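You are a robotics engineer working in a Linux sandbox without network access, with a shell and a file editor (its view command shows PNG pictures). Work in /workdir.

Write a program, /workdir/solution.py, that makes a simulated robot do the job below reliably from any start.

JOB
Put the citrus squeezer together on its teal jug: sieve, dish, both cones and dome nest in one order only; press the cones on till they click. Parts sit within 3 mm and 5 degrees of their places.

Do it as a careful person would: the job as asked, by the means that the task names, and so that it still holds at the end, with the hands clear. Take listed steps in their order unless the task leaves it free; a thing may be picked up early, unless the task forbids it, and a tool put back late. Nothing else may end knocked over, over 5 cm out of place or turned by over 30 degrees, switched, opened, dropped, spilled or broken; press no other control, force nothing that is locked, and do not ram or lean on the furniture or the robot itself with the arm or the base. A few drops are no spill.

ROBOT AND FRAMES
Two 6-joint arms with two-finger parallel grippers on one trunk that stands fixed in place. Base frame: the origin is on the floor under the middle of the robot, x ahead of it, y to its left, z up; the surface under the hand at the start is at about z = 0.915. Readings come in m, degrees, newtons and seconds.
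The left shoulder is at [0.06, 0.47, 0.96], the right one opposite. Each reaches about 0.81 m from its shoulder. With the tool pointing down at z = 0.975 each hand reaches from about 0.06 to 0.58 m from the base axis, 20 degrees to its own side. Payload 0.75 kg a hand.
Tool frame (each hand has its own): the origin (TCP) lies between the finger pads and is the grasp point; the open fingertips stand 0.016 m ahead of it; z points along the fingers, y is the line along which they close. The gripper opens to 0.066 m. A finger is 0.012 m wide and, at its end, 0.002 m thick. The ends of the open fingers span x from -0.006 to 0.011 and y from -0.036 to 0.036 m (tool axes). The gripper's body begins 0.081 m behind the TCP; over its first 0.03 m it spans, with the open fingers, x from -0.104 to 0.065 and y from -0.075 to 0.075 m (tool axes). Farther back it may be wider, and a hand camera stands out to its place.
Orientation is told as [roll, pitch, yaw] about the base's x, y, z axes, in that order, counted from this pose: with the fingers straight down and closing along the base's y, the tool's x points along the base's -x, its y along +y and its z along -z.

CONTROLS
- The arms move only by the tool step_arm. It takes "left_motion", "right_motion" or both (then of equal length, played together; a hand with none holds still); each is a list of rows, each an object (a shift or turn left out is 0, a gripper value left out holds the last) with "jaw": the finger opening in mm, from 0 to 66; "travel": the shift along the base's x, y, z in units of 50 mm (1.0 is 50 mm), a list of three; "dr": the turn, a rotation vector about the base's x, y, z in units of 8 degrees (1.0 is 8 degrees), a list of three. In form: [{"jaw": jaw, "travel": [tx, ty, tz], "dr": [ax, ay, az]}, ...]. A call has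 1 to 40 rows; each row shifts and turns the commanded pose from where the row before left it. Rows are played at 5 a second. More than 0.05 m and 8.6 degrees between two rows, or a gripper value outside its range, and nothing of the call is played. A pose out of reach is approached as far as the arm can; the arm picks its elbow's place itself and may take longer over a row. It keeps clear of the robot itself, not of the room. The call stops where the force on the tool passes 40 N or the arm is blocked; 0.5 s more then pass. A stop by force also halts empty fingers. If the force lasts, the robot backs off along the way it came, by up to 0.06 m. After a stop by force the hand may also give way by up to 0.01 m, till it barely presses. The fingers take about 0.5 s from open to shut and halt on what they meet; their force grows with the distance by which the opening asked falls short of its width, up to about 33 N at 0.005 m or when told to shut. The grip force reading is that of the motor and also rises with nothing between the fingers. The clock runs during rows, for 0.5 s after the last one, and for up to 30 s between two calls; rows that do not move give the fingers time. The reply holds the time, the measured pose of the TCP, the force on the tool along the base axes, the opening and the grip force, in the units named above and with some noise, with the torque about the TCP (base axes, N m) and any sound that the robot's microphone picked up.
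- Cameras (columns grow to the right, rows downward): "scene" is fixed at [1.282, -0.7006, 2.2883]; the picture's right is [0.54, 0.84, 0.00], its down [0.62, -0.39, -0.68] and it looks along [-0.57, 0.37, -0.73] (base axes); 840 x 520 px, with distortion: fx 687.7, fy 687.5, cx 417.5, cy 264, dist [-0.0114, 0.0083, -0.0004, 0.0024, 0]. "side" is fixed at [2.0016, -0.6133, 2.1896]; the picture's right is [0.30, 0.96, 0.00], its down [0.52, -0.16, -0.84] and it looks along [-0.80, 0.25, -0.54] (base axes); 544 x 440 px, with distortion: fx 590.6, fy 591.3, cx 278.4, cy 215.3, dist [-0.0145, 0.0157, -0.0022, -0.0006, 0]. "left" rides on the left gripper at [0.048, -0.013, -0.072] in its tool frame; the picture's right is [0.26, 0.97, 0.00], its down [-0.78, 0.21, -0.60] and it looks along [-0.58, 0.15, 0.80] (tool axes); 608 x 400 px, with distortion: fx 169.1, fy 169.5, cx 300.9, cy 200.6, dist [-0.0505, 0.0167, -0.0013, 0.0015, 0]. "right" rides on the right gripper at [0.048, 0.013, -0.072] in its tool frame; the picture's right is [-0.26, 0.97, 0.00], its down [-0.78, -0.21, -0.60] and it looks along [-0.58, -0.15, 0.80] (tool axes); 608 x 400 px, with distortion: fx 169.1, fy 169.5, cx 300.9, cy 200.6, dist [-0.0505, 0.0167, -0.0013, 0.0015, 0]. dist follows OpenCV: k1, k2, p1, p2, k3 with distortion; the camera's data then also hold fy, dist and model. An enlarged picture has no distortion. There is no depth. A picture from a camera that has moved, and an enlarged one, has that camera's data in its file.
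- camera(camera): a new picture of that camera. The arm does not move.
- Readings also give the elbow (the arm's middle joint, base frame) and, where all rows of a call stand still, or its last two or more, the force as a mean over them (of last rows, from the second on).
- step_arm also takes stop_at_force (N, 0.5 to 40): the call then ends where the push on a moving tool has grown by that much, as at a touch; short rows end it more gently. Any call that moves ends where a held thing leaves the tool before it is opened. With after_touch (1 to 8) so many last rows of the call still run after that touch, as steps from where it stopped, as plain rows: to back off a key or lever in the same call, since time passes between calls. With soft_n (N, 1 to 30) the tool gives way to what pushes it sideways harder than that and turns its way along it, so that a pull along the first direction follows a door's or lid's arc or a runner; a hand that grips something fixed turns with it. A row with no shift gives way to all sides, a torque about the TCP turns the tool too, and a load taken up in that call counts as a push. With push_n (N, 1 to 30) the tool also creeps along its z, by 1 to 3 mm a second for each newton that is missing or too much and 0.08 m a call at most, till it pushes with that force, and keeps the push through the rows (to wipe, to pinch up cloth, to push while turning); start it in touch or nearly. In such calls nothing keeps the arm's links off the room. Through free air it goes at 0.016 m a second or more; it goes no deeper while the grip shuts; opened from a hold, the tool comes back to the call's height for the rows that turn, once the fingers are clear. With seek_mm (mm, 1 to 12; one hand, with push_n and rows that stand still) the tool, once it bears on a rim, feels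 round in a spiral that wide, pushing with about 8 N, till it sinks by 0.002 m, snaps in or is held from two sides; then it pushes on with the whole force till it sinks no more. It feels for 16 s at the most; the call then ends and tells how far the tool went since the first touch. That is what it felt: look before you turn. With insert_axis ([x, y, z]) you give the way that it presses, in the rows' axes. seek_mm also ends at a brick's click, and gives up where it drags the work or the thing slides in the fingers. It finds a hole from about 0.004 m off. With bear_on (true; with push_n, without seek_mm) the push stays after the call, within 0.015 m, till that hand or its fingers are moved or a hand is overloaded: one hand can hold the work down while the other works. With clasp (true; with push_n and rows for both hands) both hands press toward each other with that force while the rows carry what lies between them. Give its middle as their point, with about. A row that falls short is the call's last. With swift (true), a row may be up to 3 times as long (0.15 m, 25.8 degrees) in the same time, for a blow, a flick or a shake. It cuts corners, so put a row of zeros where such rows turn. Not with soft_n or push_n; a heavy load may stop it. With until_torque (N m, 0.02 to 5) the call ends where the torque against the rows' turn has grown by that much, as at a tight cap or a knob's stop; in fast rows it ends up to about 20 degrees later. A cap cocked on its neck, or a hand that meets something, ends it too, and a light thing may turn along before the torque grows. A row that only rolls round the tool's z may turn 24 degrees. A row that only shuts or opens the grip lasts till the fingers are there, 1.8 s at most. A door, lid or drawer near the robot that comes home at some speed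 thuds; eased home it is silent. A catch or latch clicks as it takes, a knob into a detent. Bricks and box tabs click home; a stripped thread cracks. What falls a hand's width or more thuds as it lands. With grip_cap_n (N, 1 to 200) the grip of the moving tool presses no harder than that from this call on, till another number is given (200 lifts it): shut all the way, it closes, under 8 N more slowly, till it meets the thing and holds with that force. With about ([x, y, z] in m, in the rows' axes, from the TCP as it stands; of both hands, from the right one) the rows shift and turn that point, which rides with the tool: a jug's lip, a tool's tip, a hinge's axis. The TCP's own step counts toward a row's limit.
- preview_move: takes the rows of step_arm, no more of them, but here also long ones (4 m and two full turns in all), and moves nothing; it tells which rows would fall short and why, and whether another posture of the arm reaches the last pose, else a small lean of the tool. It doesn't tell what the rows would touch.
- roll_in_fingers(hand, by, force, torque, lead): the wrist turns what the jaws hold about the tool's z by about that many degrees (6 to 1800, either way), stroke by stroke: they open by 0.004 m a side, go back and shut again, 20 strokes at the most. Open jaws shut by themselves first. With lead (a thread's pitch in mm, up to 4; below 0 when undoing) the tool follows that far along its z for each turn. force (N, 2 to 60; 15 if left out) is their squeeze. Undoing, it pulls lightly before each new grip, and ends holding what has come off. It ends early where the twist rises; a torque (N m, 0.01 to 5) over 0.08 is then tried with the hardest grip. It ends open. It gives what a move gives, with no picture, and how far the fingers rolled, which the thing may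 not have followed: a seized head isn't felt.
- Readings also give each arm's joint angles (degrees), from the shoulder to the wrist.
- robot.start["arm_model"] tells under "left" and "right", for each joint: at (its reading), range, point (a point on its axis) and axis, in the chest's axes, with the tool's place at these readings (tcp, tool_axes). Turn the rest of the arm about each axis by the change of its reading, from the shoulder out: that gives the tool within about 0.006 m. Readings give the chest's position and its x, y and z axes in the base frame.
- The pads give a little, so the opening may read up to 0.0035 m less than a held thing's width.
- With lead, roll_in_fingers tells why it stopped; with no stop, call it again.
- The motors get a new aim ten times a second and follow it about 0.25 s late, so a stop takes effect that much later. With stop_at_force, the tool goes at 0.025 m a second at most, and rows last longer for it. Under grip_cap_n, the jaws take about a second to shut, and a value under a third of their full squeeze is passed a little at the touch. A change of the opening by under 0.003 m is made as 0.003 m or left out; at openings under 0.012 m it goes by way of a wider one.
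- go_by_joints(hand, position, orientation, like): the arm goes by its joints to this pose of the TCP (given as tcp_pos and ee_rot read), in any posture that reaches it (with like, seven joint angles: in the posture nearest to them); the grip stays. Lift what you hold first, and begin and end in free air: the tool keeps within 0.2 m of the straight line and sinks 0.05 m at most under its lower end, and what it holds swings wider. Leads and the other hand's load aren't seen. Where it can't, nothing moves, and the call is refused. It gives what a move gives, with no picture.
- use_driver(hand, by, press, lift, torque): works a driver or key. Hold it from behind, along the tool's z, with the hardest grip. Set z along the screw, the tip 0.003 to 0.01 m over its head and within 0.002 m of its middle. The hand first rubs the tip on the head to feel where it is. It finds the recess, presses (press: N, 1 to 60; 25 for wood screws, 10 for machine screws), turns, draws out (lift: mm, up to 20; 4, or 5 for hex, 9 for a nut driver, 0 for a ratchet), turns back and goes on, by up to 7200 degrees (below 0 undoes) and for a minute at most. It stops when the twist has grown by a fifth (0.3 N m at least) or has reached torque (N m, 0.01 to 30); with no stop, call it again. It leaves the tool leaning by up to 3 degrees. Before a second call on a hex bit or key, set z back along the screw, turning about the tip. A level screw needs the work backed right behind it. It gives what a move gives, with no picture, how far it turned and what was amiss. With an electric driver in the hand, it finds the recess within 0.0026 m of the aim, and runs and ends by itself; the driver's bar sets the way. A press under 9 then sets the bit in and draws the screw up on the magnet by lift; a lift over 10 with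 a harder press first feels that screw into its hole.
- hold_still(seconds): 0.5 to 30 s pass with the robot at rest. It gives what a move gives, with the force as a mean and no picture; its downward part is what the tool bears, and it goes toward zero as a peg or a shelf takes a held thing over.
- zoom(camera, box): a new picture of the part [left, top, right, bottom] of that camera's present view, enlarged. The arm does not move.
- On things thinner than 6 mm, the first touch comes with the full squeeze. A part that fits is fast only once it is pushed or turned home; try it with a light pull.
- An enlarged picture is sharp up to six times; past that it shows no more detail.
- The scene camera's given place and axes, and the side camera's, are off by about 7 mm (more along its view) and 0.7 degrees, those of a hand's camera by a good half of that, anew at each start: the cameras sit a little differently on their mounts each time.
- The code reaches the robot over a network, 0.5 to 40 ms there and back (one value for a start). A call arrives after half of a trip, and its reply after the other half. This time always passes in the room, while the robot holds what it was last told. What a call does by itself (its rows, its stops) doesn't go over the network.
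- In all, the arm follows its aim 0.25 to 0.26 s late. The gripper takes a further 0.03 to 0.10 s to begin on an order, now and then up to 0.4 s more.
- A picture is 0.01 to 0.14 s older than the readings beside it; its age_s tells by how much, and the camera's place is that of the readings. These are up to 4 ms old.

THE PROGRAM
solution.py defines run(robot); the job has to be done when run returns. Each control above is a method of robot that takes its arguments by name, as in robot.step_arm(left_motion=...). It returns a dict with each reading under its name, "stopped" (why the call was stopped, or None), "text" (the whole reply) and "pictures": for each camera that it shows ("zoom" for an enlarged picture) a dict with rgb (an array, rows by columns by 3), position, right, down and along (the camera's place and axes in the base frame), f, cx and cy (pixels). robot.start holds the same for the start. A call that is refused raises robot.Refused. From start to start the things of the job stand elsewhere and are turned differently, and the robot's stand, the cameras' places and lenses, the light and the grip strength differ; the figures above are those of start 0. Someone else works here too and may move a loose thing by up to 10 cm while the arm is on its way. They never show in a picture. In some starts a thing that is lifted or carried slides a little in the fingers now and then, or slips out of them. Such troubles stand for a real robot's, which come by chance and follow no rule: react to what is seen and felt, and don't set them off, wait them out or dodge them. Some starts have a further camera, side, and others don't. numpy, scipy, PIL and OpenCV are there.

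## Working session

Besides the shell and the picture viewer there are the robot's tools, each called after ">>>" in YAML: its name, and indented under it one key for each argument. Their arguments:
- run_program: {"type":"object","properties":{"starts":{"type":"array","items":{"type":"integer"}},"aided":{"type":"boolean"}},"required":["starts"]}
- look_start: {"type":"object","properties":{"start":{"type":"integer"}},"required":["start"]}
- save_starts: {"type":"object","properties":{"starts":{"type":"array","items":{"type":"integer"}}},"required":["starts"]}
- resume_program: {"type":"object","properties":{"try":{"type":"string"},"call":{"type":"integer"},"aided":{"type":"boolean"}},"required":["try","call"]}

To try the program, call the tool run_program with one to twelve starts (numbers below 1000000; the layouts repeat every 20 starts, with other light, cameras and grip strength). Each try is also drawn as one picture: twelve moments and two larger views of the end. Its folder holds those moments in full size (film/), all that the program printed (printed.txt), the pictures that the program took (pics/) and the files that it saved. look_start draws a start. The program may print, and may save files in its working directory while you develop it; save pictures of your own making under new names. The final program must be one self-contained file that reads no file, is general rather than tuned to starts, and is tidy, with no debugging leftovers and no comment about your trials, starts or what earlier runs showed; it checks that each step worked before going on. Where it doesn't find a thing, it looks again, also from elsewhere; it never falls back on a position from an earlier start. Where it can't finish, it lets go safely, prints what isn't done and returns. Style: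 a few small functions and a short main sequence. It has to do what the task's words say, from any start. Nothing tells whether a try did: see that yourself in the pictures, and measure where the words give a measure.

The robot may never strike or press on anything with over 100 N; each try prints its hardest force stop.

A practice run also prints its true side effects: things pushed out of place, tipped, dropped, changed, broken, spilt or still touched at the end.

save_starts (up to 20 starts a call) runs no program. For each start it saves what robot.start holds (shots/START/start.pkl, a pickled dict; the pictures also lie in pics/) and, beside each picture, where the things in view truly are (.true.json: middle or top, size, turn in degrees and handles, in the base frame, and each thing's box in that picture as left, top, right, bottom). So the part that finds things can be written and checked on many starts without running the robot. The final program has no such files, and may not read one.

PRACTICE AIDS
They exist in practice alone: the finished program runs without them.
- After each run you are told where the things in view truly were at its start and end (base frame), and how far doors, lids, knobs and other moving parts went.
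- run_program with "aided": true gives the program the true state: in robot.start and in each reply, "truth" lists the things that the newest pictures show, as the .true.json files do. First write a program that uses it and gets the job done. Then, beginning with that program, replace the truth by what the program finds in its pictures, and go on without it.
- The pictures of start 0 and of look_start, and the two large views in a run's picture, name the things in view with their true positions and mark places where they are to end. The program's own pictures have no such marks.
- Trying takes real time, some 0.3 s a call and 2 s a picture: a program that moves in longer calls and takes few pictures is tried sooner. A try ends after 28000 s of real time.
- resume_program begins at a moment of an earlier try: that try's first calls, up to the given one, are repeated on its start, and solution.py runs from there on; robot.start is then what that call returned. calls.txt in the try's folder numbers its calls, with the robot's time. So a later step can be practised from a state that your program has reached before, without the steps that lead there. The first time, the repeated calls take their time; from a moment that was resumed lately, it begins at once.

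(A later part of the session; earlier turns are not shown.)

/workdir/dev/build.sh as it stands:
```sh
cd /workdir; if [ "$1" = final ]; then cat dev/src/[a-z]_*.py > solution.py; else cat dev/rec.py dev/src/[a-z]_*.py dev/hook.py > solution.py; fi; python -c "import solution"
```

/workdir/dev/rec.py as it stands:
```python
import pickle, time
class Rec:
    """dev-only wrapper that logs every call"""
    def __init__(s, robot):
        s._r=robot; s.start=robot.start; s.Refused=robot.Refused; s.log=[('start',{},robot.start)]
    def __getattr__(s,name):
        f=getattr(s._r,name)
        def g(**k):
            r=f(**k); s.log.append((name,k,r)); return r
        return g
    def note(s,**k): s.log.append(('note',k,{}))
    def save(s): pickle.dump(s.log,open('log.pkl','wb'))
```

```bash
cd /workdir && sh dev/build.sh final && wc solution.py && sed -n 1,420p solution.py
```

```text
  956  5818 48722 solution.py
"""Puts the citrus squeezer together on its jug: sieve, dish, lime cone, lemon cone, dome.

Every part is a body of revolution, and its place is found by fitting its outline to a picture.
The arms' readings hold only over short ways, so each grasp and each setting-down is steered
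by the camera on the hand that does it. Lengths are in metres and angles in degrees.
"""
from contextlib import suppress
from dataclasses import dataclass, replace
from typing import NamedTuple, Optional

import cv2
import numpy as np
from scipy.ndimage import gaussian_filter1d
from scipy.spatial.transform import Rotation

TABLE = 0.915
UP = np.array([0.0, 0.0, 1.0])
TOOL_DOWN = np.diag([-1.0, 1.0, -1.0])
TIPS = 0.016          # the fingertips stand this far ahead of the tool point
HAND_LENGTH = 0.2     # wrist to tool point
ARM_LENGTH = 0.606    # shoulder to wrist with the elbow straight
TRAVEL_HEIGHT = TABLE + 0.22
WIDE, NEAR, FINE = 0.005, 0.003, 0.002      # doubt about a place after a long, a short and a very short move


class Trouble(Exception):
    """A step has not worked."""


def length(v):
    return np.linalg.norm(v, axis=-1)


def unit(v):
    return v / np.maximum(length(v), 1e-12)[..., None]


def turn(vector):
    """The matrix of a rotation vector given in radians."""
    return Rotation.from_rotvec(vector).as_matrix()


def turn_between(a, b):
    """The rotation vector, in radians, that takes orientation a to orientation b."""
    return Rotation.from_matrix(b @ a.T).as_rotvec()


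def frame(axis):
    """Rows of a right-handed frame whose third row is the axis."""
    first = unit(np.cross([0, 1, 0] if abs(axis[1]) < 0.9 else [1, 0, 0], axis))
    return np.array([first, np.cross(axis, first), axis])


def tool_axes(heading, tilt):
    """The tool pointing down, tilted outward along the heading, with the fingers closing level."""
    return Rotation.from_euler('yz', [-tilt, heading], degrees=True).as_matrix() @ TOOL_DOWN


class Pose(NamedTuple):
    """The middle of a part's underside, and the direction of its axis."""
    foot: np.ndarray
    axis: np.ndarray = UP

    def at(self, height):
        return self.foot + height * self.axis


class Shape:
    """A body of revolution: its section in mm, and which of the section's corners and sides show as edges."""

    def __init__(self, section, corners, sides, ribbed=False, clear=False):
        self.section, self.corners, self.sides = np.array(section) / 1000, corners, sides
        self.ribbed, self.clear = ribbed, clear
        self.radius, self.height = self.section.max(0)
        self.solid = np.zeros((160, 400), np.uint8)
        cv2.fillPoly(self.solid, [np.int32(np.array(section)[:, ::-1] * 64 + [72, 0])], 1, shift=4)
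        self.solid = cv2.erode(self.solid, np.ones((3, 3)))

    def hides(self, pose, points, eye):
        rays = points[:, None] + unit(eye - points)[:, None] * np.arange(0.001, 0.1, 0.001)[:, None] - pose.foot
        height = rays @ pose.axis
        radius = length(rays - height[..., None] * pose.axis)
        return self.solid[(radius * 4000 + 0.5).clip(0, 159).astype(int), (height * 4000 + 5).clip(0, 399).astype(int)].any(1)

    def cover(self, pose):
        """A test of which points it hides from an eye."""
        return lambda points, eye: self.hides(pose, points, eye) & (not self.clear)

    def ball(self, pose, margin):
        """Middle and radius of a ball round it."""
        return pose.at(self.height / 2), np.hypot(self.radius, self.height / 3) + margin

    def edges(self, pose, eye):
        """Points on the edges that the eye sees, and at each the direction across the edge."""
        axes = frame(pose.axis)
        local_eye, points, normals = axes @ (eye - pose.foot), [], []
        for radius, height in self.section[self.corners]:
            angle = np.linspace(0, 2 * np.pi, int(24 + radius * 1500), endpoint=False)
            points.append(np.c_[radius * np.cos(angle), radius * np.sin(angle), 0 * angle + height])
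            normals.append(np.cross(np.c_[-np.sin(angle), np.cos(angle), 0 * angle], points[-1] - local_eye))
        for side in self.sides:
            low, high = self.section[side:side + 2]
            out, up = unit((high - low)[::-1] * [1, -1])
            count = max(2, int(length(high - low) / 0.0015))
            radius, height = (low + (np.arange(count)[:, None] + 0.5) / count * (high - low)).T
            cosine = (out * radius + up * (height - local_eye[2])) / (out * length(local_eye[:2]) + 1e-9)
            for sign in (1, -1):
                angle = np.arctan2(local_eye[1], local_eye[0]) + sign * np.arccos(cosine.clip(-1, 1))
                points.append(np.c_[radius * np.cos(angle), radius * np.sin(angle), height][abs(cosine) < 1])
                normals.append(np.c_[out * np.cos(angle), out * np.sin(angle), 0 * angle + up][abs(cosine) < 1])
        points, normals = np.vstack(points) @ axes + pose.foot, np.vstack(normals) @ axes
        seen = ~self.hides(pose, points, eye)
        return points[seen], normals[seen]


class Fingers:
    """The two tapered fingers at some opening, in the tool's frame. Their axis is the line along which they close."""
    radius, height, ribbed = 0.04, 0.0, False
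    AXIS = np.array([0.0, 1.0, 0.0])

    def __init__(self, opening):
        self.opening = opening

    def section(self, back):
        """Least and greatest x, and least and greatest distance from the middle, so far behind the tips."""
        half = self.opening / 2
        return -0.002 - 0.375 * back, 0.008 + 0.173 * back, half + 0.105 * back, half + 0.0014 + 0.517 * back

    def edges(self, pose, eye):
        back = np.linspace(0, 0.025, 26)
        low, high, inner, outer = self.section(back)
        tip = np.c_[np.linspace(low[0], high[0], 14), np.full(14, inner[0]), np.full(14, TIPS)]
        lines = [line * [1, side, 1] @ turn(np.cross(pose.axis, self.AXIS)) + pose.foot for side in (1, -1)
                 for line in (np.c_[high, outer, TIPS - back], np.c_[low, inner, TIPS - back], tip)]
        return np.vstack(lines), np.vstack([np.cross(line[1] - line[0], line - eye) for line in lines])

    def contain(self, points, margin):
        back = TIPS - points[..., 2]
        low, high, inner, outer = self.section(back)
        x, y = points[..., 0], abs(points[..., 1])
        return (back > -margin) & (x > low - margin) & (x < high + margin) & (y > inner) & (y < outer + margin)

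    def hull(self):
        """Points on the outside of the fingers, the gripper's body and its camera."""
        back = np.linspace(0, 0.08, 9)
        low, high, _, outer = self.section(back)
        points = [np.c_[x, side * outer.clip(0, 0.075), TIPS - back] for x in (low, high) for side in (1, -1)]
        points += [[x, y, -0.081] for x in np.linspace(-0.104, 0.065, 6) for y in np.linspace(-0.075, 0.075, 6)]
        points += [[x, y, z] for x, z in ((0.066, -0.058), (0.09, -0.085)) for y in (-0.04, 0, 0.04)]
        return np.vstack(points)


@dataclass(frozen=True)
class Part:
    name: str
    shape: Shape
    hue: Optional[float]        # of the patch by which it is noticed; none for white
    patch: tuple                # radius and height of that patch
    seat: float = 0.0           # height of its foot in the finished squeezer
    entry: float = 0.007        # how far it slides down into or over the part below
    let_go: float = 0.001       # how far above its seat the fingers leave it
    grip_height: float = 0.0    # of the fingertips' lowest corner
    grip_width: float = 0.0
    grip_offset: float = 0.0    # from the axis; not zero for a grasp of the wall
    shoulder: float = 0.0       # height at which a cone is gripped to press it home


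BOWL = [(0, 0), (30.6, 0), (30.6, 7), (35, 7), (35, 21), (32.2, 21), (32.2, 10), (28.4, 10)]
DISH_FLOOR = BOWL + [(28.4, 4.5), (23, 4.5), (23, 6)]
LIME_SIDE = [(14.8, 0), (14.7, 14), (14.3, 18), (12.9, 22), (11, 26), (7.7, 30), (4.4, 32.5), (0, 34)]
LEMON_SIDE = [(23, 0), (22.5, 20), (22, 25), (20.4, 30), (18, 35), (14.5, 40), (9.7, 45), (0, 50)]

JUG = Part('jug', Shape([(0, 0), (35, 0), (35, 4.5), (35, 46), (32.2, 46), (32.2, 4), (0, 4)], [1, 2, 3, 4], [2]),
           hue=178, patch=(0.035, 0.035))
SIEVE = Part('sieve', Shape(BOWL + [(28.4, 4), (0, 4)], [1, 3, 4, 5, 6, 7, 8], [1, 3]),
             hue=None, patch=(0.032, 0.019), seat=0.039, grip_height=0.0115, grip_width=0.0028, grip_offset=0.0336)
DISH = Part('dish', Shape(DISH_FLOOR + [(4.9, 6), (4.9, 26), (3.5, 28), (0, 28)], [1, 3, 4, 5, 6, 7, 8, 10, 11, 13], [1, 3, 11]),
            hue=20, patch=(0.035, 0.015), seat=0.053, grip_height=0.009, grip_width=0.0098)
LIME = Part('lime cone', Shape([(0, 0), *LIME_SIDE], [1], range(1, 8), ribbed=True),
            hue=95, patch=(0.015, 0.015), seat=0.059, entry=0.022, let_go=0.003,
            grip_height=0.004, grip_width=0.029, shoulder=0.015)
LEMON = Part('lemon cone', Shape([(0, 0), *LEMON_SIDE], [1], range(1, 8), ribbed=True),
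             hue=55, patch=(0.023, 0.022), seat=0.059, entry=0.028, let_go=0.01,
             grip_height=0.004, grip_width=0.045, shoulder=0.025)
DOME = Part('dome', Shape([(0, 0), (30.6, 0), (30.6, 7), (35, 7), (35, 10.2), (32, 10.2), (32, 35), (21.5, 48.4), (8.6, 48.4),
                           (8.6, 61.5), (7.5, 63), (0, 63)], [1, 3, 4, 5, 6, 7, 8, 9], [5, 6, 8], clear=True),
            hue=178, patch=(0.0095, 0.057), seat=0.067, grip_height=0.0505, grip_width=0.0172)
ORDER = (SIEVE, DISH, LIME, LEMON, DOME)


def dish_with(cone):
    """The dish and a cone in it, as one part."""
    lift = cone.seat - DISH.seat
    section = DISH_FLOOR + [1000 * (point + [0, lift]) for point in cone.shape.section[1:]]
    return Part('dish', Shape(section, [3, 4, 5, 6, 7, 8], [3]), cone.hue, (cone.patch[0], cone.patch[1] + lift), DISH.seat)


class View:
    """An undistorted picture and the place that it was taken from."""

    def __init__(self, picture, eye, axes):
        self.rgb, self.eye, self.axes = picture['rgb'].astype(np.float32), eye, axes
        self.f, self.middle = picture['f'], np.array([picture['cx'], picture['cy']])
        self.size = np.array(self.rgb.shape[1::-1])
        smooth = cv2.GaussianBlur(self.rgb, (0, 0), 0.9)
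        grey = smooth.mean(2, keepdims=True)
        self.tones = np.dstack([grey, 1.2 * (smooth - grey)]) / np.float32(np.percentile(grey, 80) + 5)
        self.tints = (smooth - grey) / (grey + 10)

    def project(self, points):
        local = (points - self.eye) @ self.axes.T
        return local[..., :2] / np.maximum(local[..., 2:], 1e-3) * self.f + self.middle

    def sample(self, image, pixels):
        pixels = pixels.astype(np.float32)
        return cv2.remap(image, pixels[..., 0], pixels[..., 1], cv2.INTER_LINEAR, borderMode=cv2.BORDER_REPLICATE)

    def contains(self, pixels):
        return ((pixels > 3) & (pixels < self.size - 4)).all(-1)


def colour_match(rgb, hue):
    """From 0 to 1, how much each pixel of a picture of the table has that hue (or none)."""
    grey = rgb.mean(2)
    balanced = cv2.GaussianBlur(rgb / np.median(rgb[grey >= np.median(grey)], axis=0), (0, 0), 0.8)
    hues, saturation, value = cv2.split(cv2.cvtColor(balanced.astype(np.float32), cv2.COLOR_RGB2HSV))
    coloured = ((saturation - 0.15) / 0.2).clip(0, 1) * (value > 0.06)
    return 1 - coloured if hue is None else coloured * np.exp(-(((hues - hue + 180) % 360 - 180) / 20) ** 4)


def sightings(view, part, height):
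    """Up to three places, the likeliest first, where the part may stand with its foot at that height."""
    pitch, (radius, rise) = 0.002, part.patch
    grid = np.stack(np.meshgrid(np.arange(0.15, 0.65, pitch), np.arange(-0.6, 0.6, pitch), [height + rise]), -1)[:, :, 0]
    pixels = view.project(grid)
    match = view.sample(colour_match(view.rgb, part.hue), pixels) * view.contains(pixels)
    span = np.arange(-int(2 * radius / pitch), int(2 * radius / pitch) + 1) * pitch
    around = span + 1j * span[:, None]

    def mean(image, weights):
        return cv2.filter2D(image.astype(np.float32), -1, (weights / abs(weights).sum()).astype(np.float32))

    score = mean(match, 1.0 * (abs(around) < 0.85 * radius))
    if part.hue is None:
        grey = view.sample(view.tones[..., 0], pixels)
        down, across = np.gradient(grey)
        slope = (across + 1j * down) ** 2 * view.contains(pixels)
        slope /= abs(slope) + 0.02 ** 2
        ring = np.exp(-((abs(around) - radius) / 0.004) ** 2 + 2j * np.angle(around))
        score = score ** 6 * 0.64 * (mean(slope.real, ring.real) + mean(slope.imag, ring.imag))
        score *= mean(grey, 1.0 * (abs(around) < 0.7 * radius)) < mean(grey, abs(ring))
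    else:
        score -= mean(match, 1.0 * (abs(abs(around) - 1.7 * radius) < 0.3 * radius))
    peaks = np.argwhere((score == cv2.dilate(score, np.ones((21, 21)))) & (score > (0.3 if part.hue is None else 0.5)))
    return [grid[tuple(peak)] - rise * UP for peak in sorted(peaks, key=lambda peak: -score[tuple(peak)])[:3]]


def edge_evidence(view, shape, pose, pivot, reach, covers):
    """Searches across each modelled edge, so many pixels to either side, for edges in the picture.

    Gives their offsets and strengths, and how many pixels each modelled edge moves with the pose.
    """
    points, normals = shape.edges(pose, view.eye)
    seen = view.contains(view.project(points))
    for hides in covers:
        seen &= ~hides(points, view.eye)
    if seen.sum() < 12:
        return np.zeros((1, 2 * reach - 1)), np.zeros((1, 2 * reach - 1)), np.zeros((1, 5))
    points, across = points[seen], unit(normals[seen] @ view.axes[:2].T)
    local = (points - view.eye) @ view.axes.T
    shift = np.c_[across, -(across * local[:, :2]).sum(1) / local[:, 2]] @ view.axes * (view.f / local[:, 2:])
    jacobian = np.c_[shift, np.cross(points - pose.at(pivot), shift) @ frame(pose.axis)[:2].T]
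    steps = np.arange(-reach, reach + 1)
    lines = view.project(points)[:, None] + steps[:, None] * across[:, None]
    strips = np.array([view.sample(view.tones, lines + k * across[:, None, ::-1] * [1, -1]) for k in (-4, -2, 0, 2, 4)])
    slope = length(np.gradient(strips.mean(0), axis=1))
    texture = gaussian_filter1d((np.diff(strips, axis=0) ** 2).sum(3).mean(0), 1.5, axis=1)[:, 1:-1]
    before, here, after = slope[:, :-2], slope[:, 1:-1], slope[:, 2:]
    peak = (here > before) & (here >= after)
    strengths = peak * here ** 2 / (here ** 2 + 0.003 ** 2 + 0.75 * texture)
    if shape.ribbed:        # the tint changes at the outline, but not at a rib
        inside, outside = (view.sample(view.tints, lines[:, 1:-1] + k * across[:, None]) for k in (-3, 3))
        strengths *= (length(inside - outside) / 0.25).clip(0, 1) ** 2
    offsets = steps[1:-1] + peak * 0.5 * (before - after) / np.minimum(before - 2 * here + after, -1e-9)
    return offsets, strengths, jacobian


def displaced(pose, change, pivot):
    axis = turn(change[3:] @ frame(pose.axis)[:2]) @ pose.axis
    return Pose(pose.at(pivot) + change[:3] - pivot * axis, axis)


def fit(view, shape, pose, aside, depth, tilt, covers=(), grip=None):
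    """The pose near the given one at which the shape's edges best match the picture, and the share that match.

    aside, depth and tilt say how uncertain the given pose is across and along the line of sight, and in its axis.
    What is gripped at some height slides downward instead, and swings about that height.
    """
    random, sight = np.random.default_rng(0), pose.at(shape.height / 2) - view.eye
    scale, total = view.f / max(sight @ view.axes[2], 0.02), np.zeros(5)
    pivot, way = (shape.height / 2, unit(sight)) if grip is None else (grip, UP)
    prior = np.diag([aside] * 3 + [np.radians(tilt)] * 2) ** 2
    prior[:3, :3] += (depth ** 2 - aside ** 2) * np.outer(way, way)
    for share in (1, 0.5):
        spread = share * scale * (max(aside, depth * length(np.cross(way, unit(sight)))) + shape.radius * (depth / length(sight) + np.radians(tilt) / 2))
        reach = int(2.5 * spread) + 6
        _, strengths, jacobian = edge_evidence(view, shape, pose, pivot, reach, covers)
        change, covariance = np.zeros(5), prior * share ** 2
        for blur in np.geomspace(max(spread / 5, 1.5), 1.2, 7):
            table = gaussian_filter1d(cv2.dilate(np.float32(strengths), np.ones((1, 2 * int(blur) + 1))), 0.6 * blur, axis=1)
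            trials = random.multivariate_normal(change, covariance, 1500)
            scores = table[np.arange(len(table)), (trials @ jacobian.T + reach - 0.5).clip(0, 2 * reach - 2).astype(int)].mean(1)
            scores -= 0.004 * ((trials + total) @ np.linalg.inv(prior) * (trials + total)).sum(1)
            best = trials[np.argsort(scores)[-40:]]
            change, covariance = best.mean(0), 1.5 * np.cov(best.T) + 0.03 * covariance
        pose, total = displaced(pose, change, pivot), total + change
    for blur in (2.5, 2.0, 1.5, 1.2, 1.0):
        offsets, strengths, jacobian = edge_evidence(view, shape, pose, pivot, 8, covers)
        strengths = strengths * np.exp(-0.5 * (offsets / blur) ** 2)
        offset, weight = offsets[np.arange(len(offsets)), strengths.argmax(1)], strengths.max(1)
        stiffness = 2 * np.linalg.inv(prior)
        change = np.linalg.solve(jacobian.T * weight @ jacobian + stiffness, jacobian.T @ (weight * offset) - stiffness @ total)
        pose, total = displaced(pose, change, pivot), total + change
    return pose, weight.mean()


def seek(view, shape, pose, doubt, tilt, covers):
    """Like fit, but where the doubt is great it sets out from several places round the given one."""
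    found = [fit(view, shape, pose, doubt, 1.5 * doubt, tilt, covers)]
    if doubt >= WIDE:
        around = 2.5 * doubt * frame(unit(pose.foot - view.eye))[:2]
        found += [fit(view, shape, Pose(pose.foot + step), doubt, 2 * doubt, tilt, covers) for step in (*around, *-around)]
        best = max(found, key=lambda result: result[1])[0]
        found.append(fit(view, shape, Pose(best.foot), doubt / 2, doubt, tilt, covers))
    return max(found, key=lambda result: result[1])


class Linkage:
    """Kinematics of one arm."""
    JOINTS = [0, 1, 3, 4, 5, 6]

    def __init__(self, start, side):
        model, chest = start['arm_model'][side], np.array(start['chest position'])
        self.zero = np.array(model['at'])[self.JOINTS]
        self.points = np.array(model['point'])[self.JOINTS] + chest
        self.axes = unit(np.array(model['axis'], float)[self.JOINTS])
        self.tcp, self.tool = np.array(model['tcp']) + chest, np.array(model['tool_axes']).T

    def forward(self, angles):
        """Tool point, tool axes and Jacobian."""
        rotation, shift, axes, points = np.eye(3), np.zeros(3), [], []
        for axis, point, step in zip(self.axes, self.points, turn(self.axes * np.radians(angles - self.zero)[:, None])):
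            axes.append(rotation @ axis)
            points.append(rotation @ point + shift)
            shift, rotation = shift + rotation @ (point - step @ point), rotation @ step
        tcp = rotation @ self.tcp + shift
        return tcp, rotation @ self.tool, np.c_[np.cross(axes, tcp - points), axes].T

    def inverse(self, tcp, axes, angles):
        for _ in range(12):
            here, turned, jacobian = self.forward(angles)
            error = np.r_[tcp - here, turn_between(turned, axes)]
            if length(error) < 1e-5:
                break
            step = np.linalg.solve(jacobian.T @ jacobian + 1e-5 * np.eye(6), jacobian.T @ error)
            angles = angles + np.degrees(step).clip(-15, 15)
        return angles


class Arm:
    """One arm. Friction holds each joint short of its aim, so the aims are set ahead by that much."""
    PLAY = np.array([0.1, 1.0, 0.3, 0.17, 0.17, 0.17])
    GIVE = np.array([0.25, 0.29, 0.145, 0.3, 0.25, 0.3])        # degrees for each newton-metre

    def __init__(self, robot, side):
        self.robot, self.side, self.linkage = robot, side, Linkage(robot.start, side)
        self.shoulder = self.linkage.points[1]
        self.lean = np.eye(3)       # from the tool's orientation as read to the true one
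        self.clicked = False
        self.read(robot.start)
        self.aim = self.angles
        self.way = np.zeros(6)      # the way in which each joint was last driven

    def read(self, reply):
        self.width, self.force = reply[self.side + '_gripper_width'], np.array(reply[self.side + '_contact_force'])
        self.clicked |= 'heard: ' in reply['text'] and 'snap' in reply['text']
        self.tcp = np.array(reply[self.side + '_tcp_pos'])
        self.read_axes = Rotation.from_euler('xyz', reply[self.side + '_ee_rot'], degrees=True).as_matrix() @ TOOL_DOWN
        angles = np.array(reply[self.side + '_joint angles'])[Linkage.JOINTS]
        self.angles = self.linkage.inverse(self.tcp, self.read_axes, angles)

    @property
    def axes(self):
        return self.lean @ self.read_axes

    def play_rows(self, rows):
        reply = self.robot.step_arm(**{self.side + '_motion': rows})
        self.read(reply)
        if reply['stopped']:
            self.aim, self.way = self.angles, np.zeros(6)
            raise Trouble(reply['stopped'])

    def grip(self, opening):
        self.play_rows([{'jaw': 1000 * opening}, {}])

    def rows_for(self, change, way):
        """The rows that turn the joints by the change and leave each of them driven the given way."""
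        start, before, _ = self.linkage.forward(self.aim)
        self.aim, self.way = self.aim + change + (way - self.way) * self.PLAY, way
        end, after, _ = self.linkage.forward(self.aim)
        travel, spin = (end - start) / 0.05, np.degrees(turn_between(before, after)) / 8
        count = int(max(length(travel), length(spin)) * 1.02) + 1
        return count * [{'travel': list(travel / count), 'dr': list(spin / count)}]

    def move(self, tcp, axes, stride=0.02):
        """Goes in a straight line to within a few millimetres of a pose."""
        shift, spin = tcp - self.tcp, turn_between(self.axes, axes)
        count = int(max(length(shift) / stride, np.degrees(length(spin)) / 4)) + 1
        angles, rows = self.angles, []
        for share in np.linspace(0, 1, count + 1)[1:]:
```

```bash
cd /workdir && sed -n 420,700p solution.py
```

```text
        for share in np.linspace(0, 1, count + 1)[1:]:
            goal = self.linkage.inverse(self.tcp + share * shift, self.lean.T @ turn(share * spin) @ self.axes, angles)
            change, angles = goal - angles, goal
            rows += self.rows_for(change, np.sign(change) * (abs(change) > 0.15 * self.PLAY / count))
        for first in range(0, len(rows), 40):
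            self.play_rows(rows[first:first + 40])

    def nudge(self, shift):
        """Shifts the tool point by a few millimetres. The shoulder sticks most, so it serves only for a straight wrist."""
        jacobian, change = self.linkage.forward(self.angles)[2][:3], np.zeros(6)
        joints = [0, 2, 4] if abs(self.angles[4]) > 12 else [0, 1, 2]
        change[joints] = np.linalg.solve(jacobian[:, joints], shift)
        way = np.sign(change) * (abs(change) * length(jacobian.T) > 0.0003)
        self.play_rows(self.rows_for(0.85 * np.degrees(change) * abs(way), way))

    def settle(self, tcp, axes, tolerance):
        """Goes to a pose and corrects until the readings agree with it."""
        for _ in range(8):
            miss = tcp - self.tcp
            if length(miss) > 0.007 or np.degrees(length(turn_between(self.axes, axes))) > 2:
                self.move(tcp, axes)
            else:
                self.nudge(miss)
            if length((tcp - self.tcp) * [1, 1, 0.6]) < tolerance:
                break

    def ease(self, aim, way):
        """Takes the push off by going back to an earlier aim."""
        self.play_rows(self.rows_for(aim - self.aim - (way - self.way) * self.PLAY, way) + [{}])

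    def lower(self, goal):
        """Goes down in short steps to the goal, or until something is in the way."""
        trail = []
        while self.tcp[2] > goal[2] + 0.0007:
            trail.append((self.tcp[2], self.aim, self.way))
            self.nudge(np.r_[(goal - self.tcp)[:2], max(goal[2] - self.tcp[2], -0.0025)])
            height, aim, way = trail[-4:][0]
            if self.force[2] > 20 or len(trail) >= 4 and height - self.tcp[2] < 0.001:
                return self.ease(aim, way)

    def press(self):
        """Pushes straight down, harder and harder, until a click is heard or the push is as hard as is safe."""
        before, give = (self.aim, self.way), -self.GIVE * self.linkage.forward(self.angles)[2][2]
        for _ in range(12):
            if self.clicked or length(self.force) > 34:
                break
            self.play_rows(self.rows_for(2.5 * give, np.sign(give) * (abs(give) > 0.01)) + [{}])
        self.ease(*before)

    def bearing(self, point):
        """Heading and level distance from the shoulder."""
        x, y = point[0] - self.shoulder[0], point[1] - self.shoulder[1]
        return np.degrees(np.arctan2(y, x)), np.hypot(x, y)

    def reaches(self, tcp, axes):
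        return length(tcp - HAND_LENGTH * axes[:, 2] - self.shoulder) < 0.957 * ARM_LENGTH

    def wrist_bend(self, tcp, axes):
        """By how much the tool would point more steeply down than the forearm."""
        wrist = tcp - HAND_LENGTH * axes[:, 2] - self.shoulder
        forearm = np.arcsin(unit(wrist)[2]) - np.arccos(min(length(wrist) / ARM_LENGTH, 1))
        return np.degrees(forearm - np.arcsin(axes[2, 2].clip(-1, 1)))

    def within_reach(self, tcp, axes):
        """The orientation, tilted outward as far as it takes to reach the point."""
        outward = unit(np.cross(tcp - self.shoulder, UP))
        for _ in range(60):
            if self.reaches(tcp, axes):
                break
            axes = turn(np.radians(1) * outward) @ axes
        return axes

    def rise(self, height=TRAVEL_HEIGHT):
        top = np.r_[self.tcp[:2], height]
        if self.tcp[2] < height - 0.015:
            self.move(top, self.within_reach(top, self.axes))

    def look_at(self, spot, aside=0.0, height=TRAVEL_HEIGHT):
        """Goes, at that height, to where the camera sees the spot past the fingers and so far to one side."""
        for tilt in range(15, 65, 3):
            axes = tool_axes(self.bearing(spot)[0], tilt)
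            tcp = spot - axes @ [0.025, aside, 0]
            tcp += axes[:, 2] * (height - tcp[2]) / axes[2, 2]
            if self.reaches(tcp, axes):
                break
        self.rise(height)
        self.settle(tcp, axes, 0.015)

    def park(self):
        home = np.array([0.3, self.shoulder[1], TRAVEL_HEIGHT + 0.02])
        if length(self.tcp - home) > 0.05:
            self.rise()
            self.settle(home, tool_axes(0, 0), 0.03)


def grasp_point(part, foot, axes, side):
    """Where the tool point is when it holds the part with that foot; side chooses the wall."""
    corner = 0.005 * abs(axes[2, 0])
    return foot + (part.grip_height + corner) * UP + axes @ [-0.003, side * part.grip_offset, -TIPS]


def opening(part):
    return part.grip_width + (0.02 if part.grip_width < 0.02 else 0.014)


def camera_axes(picture):
    return np.array([picture['right'], picture['down'], picture['along']])


class Hand(Arm):
    """An arm with its camera, and the part that it holds."""

    def __init__(self, robot, side):
        super().__init__(robot, side)
        self.lens = robot.start['pictures'][side]
        self.lens_axes = camera_axes(self.lens) @ self.axes
        self.lens_place = (self.lens['position'] - self.tcp) @ self.axes
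        self.lens_shift, self.lens_turn, self.calibrated = np.zeros(3), np.eye(3), False
        self.holds, self.pose_in_hand = None, None

    @property
    def held(self):
        return Pose(self.tcp + self.axes @ self.pose_in_hand.foot, self.axes @ self.pose_in_hand.axis)

    @held.setter
    def held(self, pose):
        self.pose_in_hand = Pose((pose.foot - self.tcp) @ self.axes, pose.axis @ self.axes)

    def play_rows(self, rows):
        super().play_rows(rows)
        if self.holds and not self.has_grip():
            raise Trouble(f'the {self.holds.name} is not in the fingers')

    def view(self, *balls):
        """A picture that takes in the given balls (middle, radius), or else all that the camera sees."""
        size = np.array(self.lens['rgb'].shape[1::-1])
        low, extent = np.zeros(2), size
        if balls:
            points = np.vstack([middle + radius * sign * self.lens_axes[:2] @ self.axes.T for middle, radius in balls for sign in (1, -1)])
            local = ((points - self.tcp) @ self.axes - self.lens_place + self.lens_shift) @ self.lens_axes.T
            pixels = local[:, :2] / np.maximum(local[:, 2:], 0.01) * self.lens['f'] + [self.lens['cx'], self.lens['cy']]
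            pixels = pixels.clip(0, size)
            extent = size * max(*(np.ptp(pixels, axis=0) / size), 1 / 5)
            low = ((pixels.min(0) + pixels.max(0) - extent) / 2).clip(0, size - extent)
        picture = self.robot.zoom(camera=self.side, box=[int(v) for v in (*low, *(low + extent))])['pictures']['zoom']
        eye, to_base = (picture['position'] - self.tcp) @ self.read_axes - self.lens_shift, self.lens_turn @ self.axes.T
        return View(picture, self.tcp + eye @ to_base, camera_axes(picture) @ self.read_axes @ to_base)

    def calibrate(self):
        """Finds from the open fingers where the camera truly sits on the hand."""
        if self.calibrated:
            return
        view = self.view((self.tcp, 0.05))
        view.eye, view.axes = (view.eye - self.tcp) @ self.axes, view.axes @ self.axes
        pose, match = fit(view, Fingers(self.width), Pose(np.zeros(3), Fingers.AXIS), 0.005, 0.006, 0.8)
        if match > 0.55:
            self.lens_shift, self.lens_turn, self.calibrated = pose.foot, turn(np.cross(Fingers.AXIS, pose.axis)), True

    def fingers_hide(self, points, eye):
        rays = eye + unit(points - eye)[:, None] * np.minimum(np.arange(0.04, 0.12, 0.001), length(points - eye)[:, None])[..., None]
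        return Fingers(self.width).contain((rays - self.tcp) @ self.axes, 0.0008).any(1)

    def level_by(self, part, pose):
        """Corrects the tool's orientation by a part that stands upright, and gives that part's corrected pose."""
        if part.shape.ribbed:
            return Pose(pose.foot)
        correction = turn(np.cross(pose.axis, UP))
        self.lean = correction @ self.lean
        return Pose(self.tcp + correction @ (pose.foot - self.tcp))

    def recognise(self, part, foot):
        """The part's pose, if a closer look shows it standing about there."""
        view = self.view(part.shape.ball(Pose(foot), 0.026))
        pose, match = fit(view, part.shape, Pose(foot), 0.005, 0.015, 1.5 if part.shape.ribbed else 4)
        if match > 0.5 and abs(pose.foot[2] - foot[2]) < 0.035 and pose.axis[2] > np.cos(np.radians(12)):
            return self.level_by(part, pose)
        return None

    def close_on(self, part, pose, axes, side):
        """Goes down to the part in stages, looking at each, and takes hold of it."""
        above = part.shape.height - part.grip_height
        self.grip(opening(part))
        for height, back, doubt in ((above + 0.025, 0.05, WIDE), (above + 0.02, 0.01, NEAR), (above + 0.006, 0, FINE), (0.005, 0, FINE)):
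            tcp = grasp_point(part, pose.foot, axes, side) + height * UP - back * axes[:, 2]
            self.settle(tcp, self.within_reach(tcp, axes), doubt / 2)
            view = self.view(part.shape.ball(pose, 6 * doubt))
            pose, match = seek(view, part.shape, pose, doubt, 1 if part.shape.ribbed else 2, [self.fingers_hide])
            if match < 0.35:
                raise Trouble(f'lost sight of the {part.name}')
            pose = self.level_by(part, pose)
        self.settle(grasp_point(part, pose.foot, axes, side), self.axes, 0.0008)
        self.grip(0)
        self.holds, self.held = part, pose
        self.pose_in_hand.foot[1] = -side * part.grip_offset

    def has_grip(self):
        return self.holds and 0.4 * self.holds.grip_width < self.width < self.holds.grip_width + 0.003

    def check_hold(self, view=None, covers=()):
        """Sees how the held part sits in the fingers now."""
        part = self.holds
        view, covers = view or self.view(part.shape.ball(self.held, 0.014)), [self.fingers_hide, *covers]
        still = fit(view, part.shape, self.held, 0.001, 0.001, 1.5, covers, part.grip_height)
        slid = fit(view, part.shape, self.held, 0.002, 0.005, 8, covers, part.grip_height)
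        pose, match = slid if slid[1] > still[1] + 0.05 else still
        if match < 0.2 or self.width < part.grip_width - 0.004:
            raise Trouble(f'the {part.name} has slipped too far')
        self.held = pose

    def grasp(self):
        """The tilt of the tool at which the held part is upright, and which of its walls is held."""
        foot, axis = self.pose_in_hand
        return np.degrees(np.arctan2(-axis[0], -axis[2])), -1 if foot[1] > 0.01 else 1

    def hold_at(self, foot, axes, tolerance):
        """Brings the held part's foot to that place, as nearly upright as the arm can hold it there."""
        axes = turn(np.cross(axes @ self.pose_in_hand.axis, UP)) @ axes
        axes = self.within_reach(foot - axes @ self.pose_in_hand.foot, axes)
        self.settle(foot - axes @ self.pose_in_hand.foot, axes, tolerance)

    def stand_down(self, height):
        """Lowers the held part until it stands on what is below it, at about that height, and lets it go."""
        part, margin = self.holds, 0.02
        try:
            self.check_hold()
        except Trouble:
            margin += part.shape.height
        with suppress(Trouble):
            if self.held.foot[2] > height + margin:
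                self.hold_at(np.r_[self.held.foot[:2], height + margin], self.axes, 0.003)
            self.lower(self.tcp - (self.held.foot[2] - height + 0.025) * UP)
        self.let_go(part)

    def let_go(self, part):
        """Opens the fingers and lifts them off the part."""
        self.holds = None
        self.grip(opening(part) - 0.006)
        top = self.tcp + (part.shape.height - part.grip_height + 0.02) * UP
        self.move(top, self.within_reach(top, self.axes))

    def press_home(self, cone, seat):
        """Lets the cone drop onto its seat, grips it where it tapers, and presses until it clicks."""
        self.holds = None
        for shoulder in (cone.shoulder, cone.shoulder + 0.005):
            if not self.clicked:
                self.grip(cone.grip_width + 0.008)
                self.settle(grasp_point(replace(cone, grip_height=shoulder), seat, self.axes, 1), self.axes, 0.001)
                self.grip(0)
                self.press()
        if not self.clicked:
            raise Trouble(f'the {cone.name} did not click')


ATTEMPTS = 6
AWKWARD, OUT_OF_REACH = 110, 1000       # costs of a grasp
BETWEEN_HANDS = np.array([0.35, 0.0, TABLE])
SEARCH_SPOTS = (((0.40, 0.22), (0.46, 0.03)), ((0.36, 0.38), (0.54, 0.22), (0.34, 0.05)))


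def stance(hand, part, foot, tilt, side, obstacles):
    """Cost and orientation of the best way to hold the part at that place with the tool so tilted."""
    choices, hull = [], Fingers(opening(part)).hull()
    for swing in (0, 15, -15, 30, -30, 45, -45, 60, -60):
        axes = tool_axes(hand.bearing(foot)[0] + swing, tilt)
        tcp = grasp_point(part, foot, axes, side)
        points = tcp + hull @ axes.T
        gap = min((np.maximum(length((points - pose.foot)[:, :2]) - shape.radius, points[:, 2] - pose.at(shape.height)[2]).min()
                   for shape, pose in obstacles), default=1)
        cost = abs(swing) / 4 + 50 * tcp[0] + 3000 * max(0, 0.022 - gap) + 2 * max(0, 22 - hand.wrist_bend(tcp, axes))
        choices.append((cost + OUT_OF_REACH * (not hand.reaches(tcp + 0.015 * UP, axes)), axes))
    return min(choices, key=lambda choice: choice[0])


class Job:
    """The two hands and what they know of the table."""

    def __init__(self, robot):
        self.hands = [Hand(robot, side) for side in ('left', 'right')]
        self.base = JUG         # the top of the squeezer as it stands so far
        self.poses = {}         # of that top and of the loose parts, as last seen
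```

```bash
cd /workdir && sed -n 700,960p solution.py; cat dev/build.sh
```

```text
    def obstacles(self, *but):
        return [(part.shape, pose) for part, pose in self.poses.items() if part not in but]

    def seat(self, part):
        return self.poses[self.base].at(part.seat - self.base.seat)

    def look(self, hand, wanted):
        """Looks for the wanted things, and for any others that have been moved. Gives those that it did not find."""
        view, missing = hand.view(), list(wanted)
        for part in [part for part in self.poses if part not in wanted and part is not hand.holds] + missing:
            feet = sightings(view, part, TABLE + part.seat * (part is self.base))
            if part in self.poses:
                if part in wanted and part is not self.base:
                    feet += [foot for foot in sightings(view, part, TABLE + part.seat) if length(foot - self.seat(part)) < 0.03]
                feet.sort(key=lambda foot: length(foot - self.poses[part].foot))
                if part not in wanted and feet and length(feet[0] - self.poses[part].foot) < 0.03:
                    continue
            pose = next(filter(None, (hand.recognise(part, foot) for foot in feet)), None)
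            if pose:
                self.poses[part] = pose
                missing = [other for other in missing if other is not part]
        return missing

    def search(self, wanted):
        """Looks over the table, with both hands and from more and more places, until the wanted things are found."""
        for spots in SEARCH_SPOTS:
            for hand in self.hands:
                for x, y in spots:
                    if wanted or not hand.calibrated:
                        self.make_way_for(hand)
                        hand.look_at(np.array([x, y * np.sign(hand.shoulder[1]), TABLE]))
                        hand.calibrate()
                        wanted = self.look(hand, wanted)
        if wanted:
            raise Trouble(f'the {wanted[0].name} was not found')

    def make_way_for(self, hand):
        for other in self.hands:
            if other is not hand:
                other.park()

    def plan(self, hand, part, goal):
        """Cost, tilt and side of the best grasp with which the hand takes the part to the goal."""
        choices = []
        for tilt in range(15, 60, 5):
            for side in (1, -1) if part.grip_offset else (1,):
                taking = stance(hand, part, self.poses[part].foot, tilt, side, self.obstacles(part))[0]
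                leaving = stance(hand, part, goal, tilt, side, self.obstacles(part, self.base))[0]
                choices.append((taking + leaving + abs(tilt - 20) * (1 + (tilt > 35)), tilt, side))
        return min(choices)

    def best_hand(self, part):
        return min(self.hands, key=lambda hand: self.plan(hand, part, self.seat(part))[0])

    def free_spot(self, part, near):
        """A clear place on the table for the part, near that point."""
        spots = np.array([[x, y, TABLE] for x in np.arange(0.36, 0.53, 0.01) for y in np.arange(-0.4, 0.4, 0.01)])
        room = np.min([length((spots - pose.foot)[:, :2]) - shape.radius for shape, pose in self.obstacles(part)], 0)
        return spots[np.argmin(length((spots - near)[:, :2]) + 4 * np.maximum(0, part.shape.radius + 0.045 - room))]

    def aim(self, hand, part, goal):
        """Looks at the part once more, and gives the tool's orientation and the side for taking it to the goal."""
        self.make_way_for(hand)
        hand.look_at(self.poses[part].foot)
        if self.look(hand, [part]):
            raise Trouble(f'the {part.name} is not where it was')
        cost, tilt, side = self.plan(hand, part, goal)
        if cost >= OUT_OF_REACH:
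            raise Trouble(f'the {part.name} is out of the {hand.side} hand\'s reach')
        return stance(hand, part, self.poses[part].foot, tilt, side, self.obstacles(part))[1], side

    def pick(self, hand, part, goal):
        axes, side = self.aim(hand, part, goal)
        hand.close_on(part, self.poses[part], axes, side)
        hand.move(hand.tcp + 0.03 * UP, hand.axes)
        hand.check_hold()

    def carrying_height(self, hand):
        tallest = max(pose.at(shape.height)[2] for shape, pose in self.obstacles(hand.holds))
        return tallest + 0.04 + length(hand.pose_in_hand.foot)

    def carry(self, hand, spot, extra=0.0):
        """Takes the held part, just clear of everything else, to where the camera sees the spot beside it."""
        hand.look_at(spot, 0.09 * hand.grasp()[1], self.carrying_height(hand) + extra)

    def put_down(self, hand, near):
        """Stands the held part back where it was if that is near the given point, or else on a clear place."""
        part = hand.holds
        if length(self.poses[part].foot - near) > 0.045:
            self.poses[part] = Pose(self.free_spot(part, near))
            axes = stance(hand, part, self.poses[part].foot, *hand.grasp(), self.obstacles(part))[1]
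            hand.rise(self.carrying_height(hand))
            hand.hold_at(np.r_[self.poses[part].foot[:2], hand.held.foot[2]], axes, 0.008)
        hand.stand_down(self.poses[part].foot[2])

    def fetch(self, part):
        """Picks the part up and gives the hand that has it. One hand passes it to the other if need be."""
        hand = self.best_hand(part)
        if self.plan(hand, part, self.seat(part))[0] > AWKWARD:
            giver, hand = (min(self.hands, key=lambda hand: hand.bearing(place)[1])
                           for place in (self.poses[part].foot, self.seat(part)))
            if giver is not hand:
                self.pick(giver, part, self.free_spot(part, BETWEEN_HANDS))
                self.carry(giver, self.free_spot(part, BETWEEN_HANDS))
                self.look(giver, [])
                self.put_down(giver, BETWEEN_HANDS)
        self.pick(hand, part, self.seat(part))
        return hand

    def gauge(self, hand, doubt=FINE):
        """Sees the held part and the squeezer in one picture, and gives how far the part is from its seat."""
        part, shape, pose = hand.holds, self.base.shape, self.poses[self.base]
        view = hand.view(part.shape.ball(hand.held, 0.008), shape.ball(pose, 5 * doubt))
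        hand.check_hold(view, [shape.cover(pose)])
        pose, match = seek(view, shape, pose, doubt, 1.5, [hand.fingers_hide, part.shape.cover(hand.held)])
        if match < 0.3:
            raise Trouble('lost sight of the jug')
        self.poses[self.base] = pose
        return hand.held.foot - self.seat(part)

    def approach(self, hand):
        """Finds the squeezer afresh and brings the held part over it. Gives the tool's orientation for that."""
        part = hand.holds
        for extra in (0, 0.08):
            self.carry(hand, self.poses[self.base].at(self.base.shape.height), extra)
            if not self.look(hand, [self.base]):
                break
        else:
            raise Trouble('the jug is not where it was')
        hand.check_hold()
        axes = stance(hand, part, self.seat(part), *hand.grasp(), self.obstacles(part, self.base))[1]
        clear = self.base.seat + self.base.shape.height - part.seat
        hand.hold_at(self.seat(part) + (clear + 0.025) * UP - 0.06 * axes[:, 2], axes, 0.006)
        self.gauge(hand, WIDE)
        for gap in np.arange(clear + 0.02, part.entry + 0.01, -0.035):
            hand.hold_at(self.seat(part) + gap * UP, axes, 0.003)
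            self.gauge(hand, NEAR)
        return axes

    def engage(self, hand, axes):
        """Centres the held part just above the squeezer and lets it in, feeling a little to each side if it catches."""
        part = hand.holds
        for across in ((0, 0), (0, 0), (1, 0), (-1, 0), (0, 1), (0, -1)):
            bias = 0.0015 * axes[:, :2] @ across * [1, 1, 0]
            for _ in range(4):
                hand.hold_at(self.seat(part) + bias + (part.entry + 0.003) * UP, axes, 0.0006)
                if length((self.gauge(hand) - bias)[:2]) < 0.0008:
                    break
            if hand.held.axis[2] < np.cos(np.radians(6)):
                raise Trouble(f'the {part.name} cannot be held upright over the jug')
            hand.lower(hand.tcp + self.seat(part) + bias + (part.entry - 0.004) * UP - hand.held.foot)
            if self.gauge(hand)[2] < part.entry - 0.002:
                return
        raise Trouble(f'the {part.name} does not go on')

    def sink(self, hand):
        """Lowers the held part toward its seat, and at least so far that it slides there when let go."""
        part = hand.holds
        for _ in range(3):
            hand.lower(hand.tcp + self.seat(part) + part.let_go * UP - hand.held.foot)
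            if self.gauge(hand)[2] < part.entry / 2:
                return
        raise Trouble(f'the {part.name} does not go down')

    def check_seated(self, hand, part):
        shape, below, seat = self.base.shape, self.poses[self.base], Pose(self.seat(part), self.poses[self.base].axis)
        view = hand.view(part.shape.ball(seat, 0.008), shape.ball(below, 0.008))
        pose, match = fit(view, part.shape, seat, 0.002, 0.002, 3, [hand.fingers_hide, shape.cover(below)])
        self.poses[self.base] = fit(view, shape, below, 0.002, 0.002, 0.5, [hand.fingers_hide, part.shape.cover(pose)])[0]
        self.poses[part] = pose
        if match < 0.35 or length(pose.foot - self.seat(part)) > 0.003 or pose.axis @ below.axis < np.cos(np.radians(4)):
            raise Trouble(f'the {part.name} does not sit right')

    def set_on(self, hand):
        part = hand.holds
        self.engage(hand, self.approach(hand))
        self.sink(hand)
        self.poses[part] = Pose(self.seat(part))
        if part.shoulder:
            hand.press_home(part, self.seat(part))
        hand.let_go(part)
        if not part.shoulder:
            self.check_seated(hand, part)

    def press_again(self, cone):
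        """Presses home a cone that stands loose on the squeezer."""
        hand = self.best_hand(cone)
        axes, side = self.aim(hand, cone, self.seat(cone))
        hand.close_on(replace(cone, grip_height=cone.shoulder), self.poses[cone], axes, side)
        self.poses[self.base] = Pose(hand.held.foot - (cone.seat - self.base.seat) * UP)
        hand.press_home(cone, self.seat(cone))
        hand.let_go(cone)

    def is_loose_on_top(self, part):
        return self.poses[part].foot[2] > TABLE + 0.025

    def free_hands(self):
        for hand in self.hands:
            if hand.has_grip() and not hand.clicked:
                self.put_down(hand, hand.held.foot)
            elif hand.holds or hand.tcp[2] < TRAVEL_HEIGHT - 0.05:
                hand.holds = None
                hand.grip(min(hand.width + 0.012, 0.066))
            hand.rise()

    def take_up(self, part):
        """After a mishap, finds out how the things stand and goes on from there."""
        self.free_hands()
        if part.shoulder and any(hand.clicked for hand in self.hands):
            return
        self.search([part])
        if not self.is_loose_on_top(part):
            self.search([self.base])
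        elif part.shoulder:
            return self.press_again(part)
        self.set_on(self.fetch(part))

    def add(self, part):
        """Puts the part on the squeezer, whose new top it then is."""
        for hand in self.hands:
            hand.clicked = False
        for attempt in range(ATTEMPTS):
            try:
                if attempt:
                    self.take_up(part)
                else:
                    self.set_on(self.fetch(part))
                break
            except Trouble as trouble:
                print(f'With the {part.name}: {trouble}.')
        else:
            raise Trouble(f'the {part.name} could not be put on')
        below, own = self.poses.pop(self.base), self.poses.pop(part)
        self.base, foot = (dish_with(part), below.foot) if part.shoulder else (part, own.foot)
        self.poses[self.base] = Pose(foot)

    def withdraw(self):
        """Stands down whatever is still held and takes both hands clear."""
        for _ in range(ATTEMPTS):
            with suppress(Trouble):
                self.free_hands()
                for hand in self.hands:
                    hand.park()
                return


def run(robot):
    job, left_to_do = Job(robot), list(ORDER)
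    try:
        job.search([JUG, *ORDER])
        for part in ORDER:
            job.add(part)
            left_to_do.remove(part)
    except (Trouble, robot.Refused) as trouble:
        print(f'Stopped: {trouble}. Not on the jug:', ', '.join(part.name for part in left_to_do))
    job.withdraw()
cd /workdir; if [ "$1" = final ]; then cat dev/src/[a-z]_*.py > solution.py; else cat dev/rec.py dev/src/[a-z]_*.py dev/hook.py > solution.py; fi; python -c "import solution"
```

```bash
cd /workdir && awk 'length>120 {print FILENAME": "FNR": "length}' dev/src/*.py; python -m pyflakes solution.py 2>&1 | head; python -m pycodestyle --max-line-length=130 solution.py 2>&1 | head
```

```text
dev/src/b_parts.py: 25: 126
dev/src/b_parts.py: 119: 129
dev/src/b_parts.py: 127: 126
dev/src/b_parts.py: 137: 124
dev/src/c_vision.py: 37: 121
dev/src/c_vision.py: 108: 153
dev/src/c_vision.py: 113: 125
dev/src/c_vision.py: 115: 129
dev/src/c_vision.py: 125: 128
dev/src/c_vision.py: 135: 123
dev/src/d_arm.py: 91: 123
dev/src/e_hand.py: 44: 139
dev/src/e_hand.py: 65: 133
dev/src/e_hand.py: 88: 137
dev/src/f_job.py: 14: 128
dev/src/f_job.py: 42: 128
dev/src/f_job.py: 197: 122
dev/src/f_job.py: 199: 121
python3.13: No module named pyflakes
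python3.13: No module named pycodestyle
```

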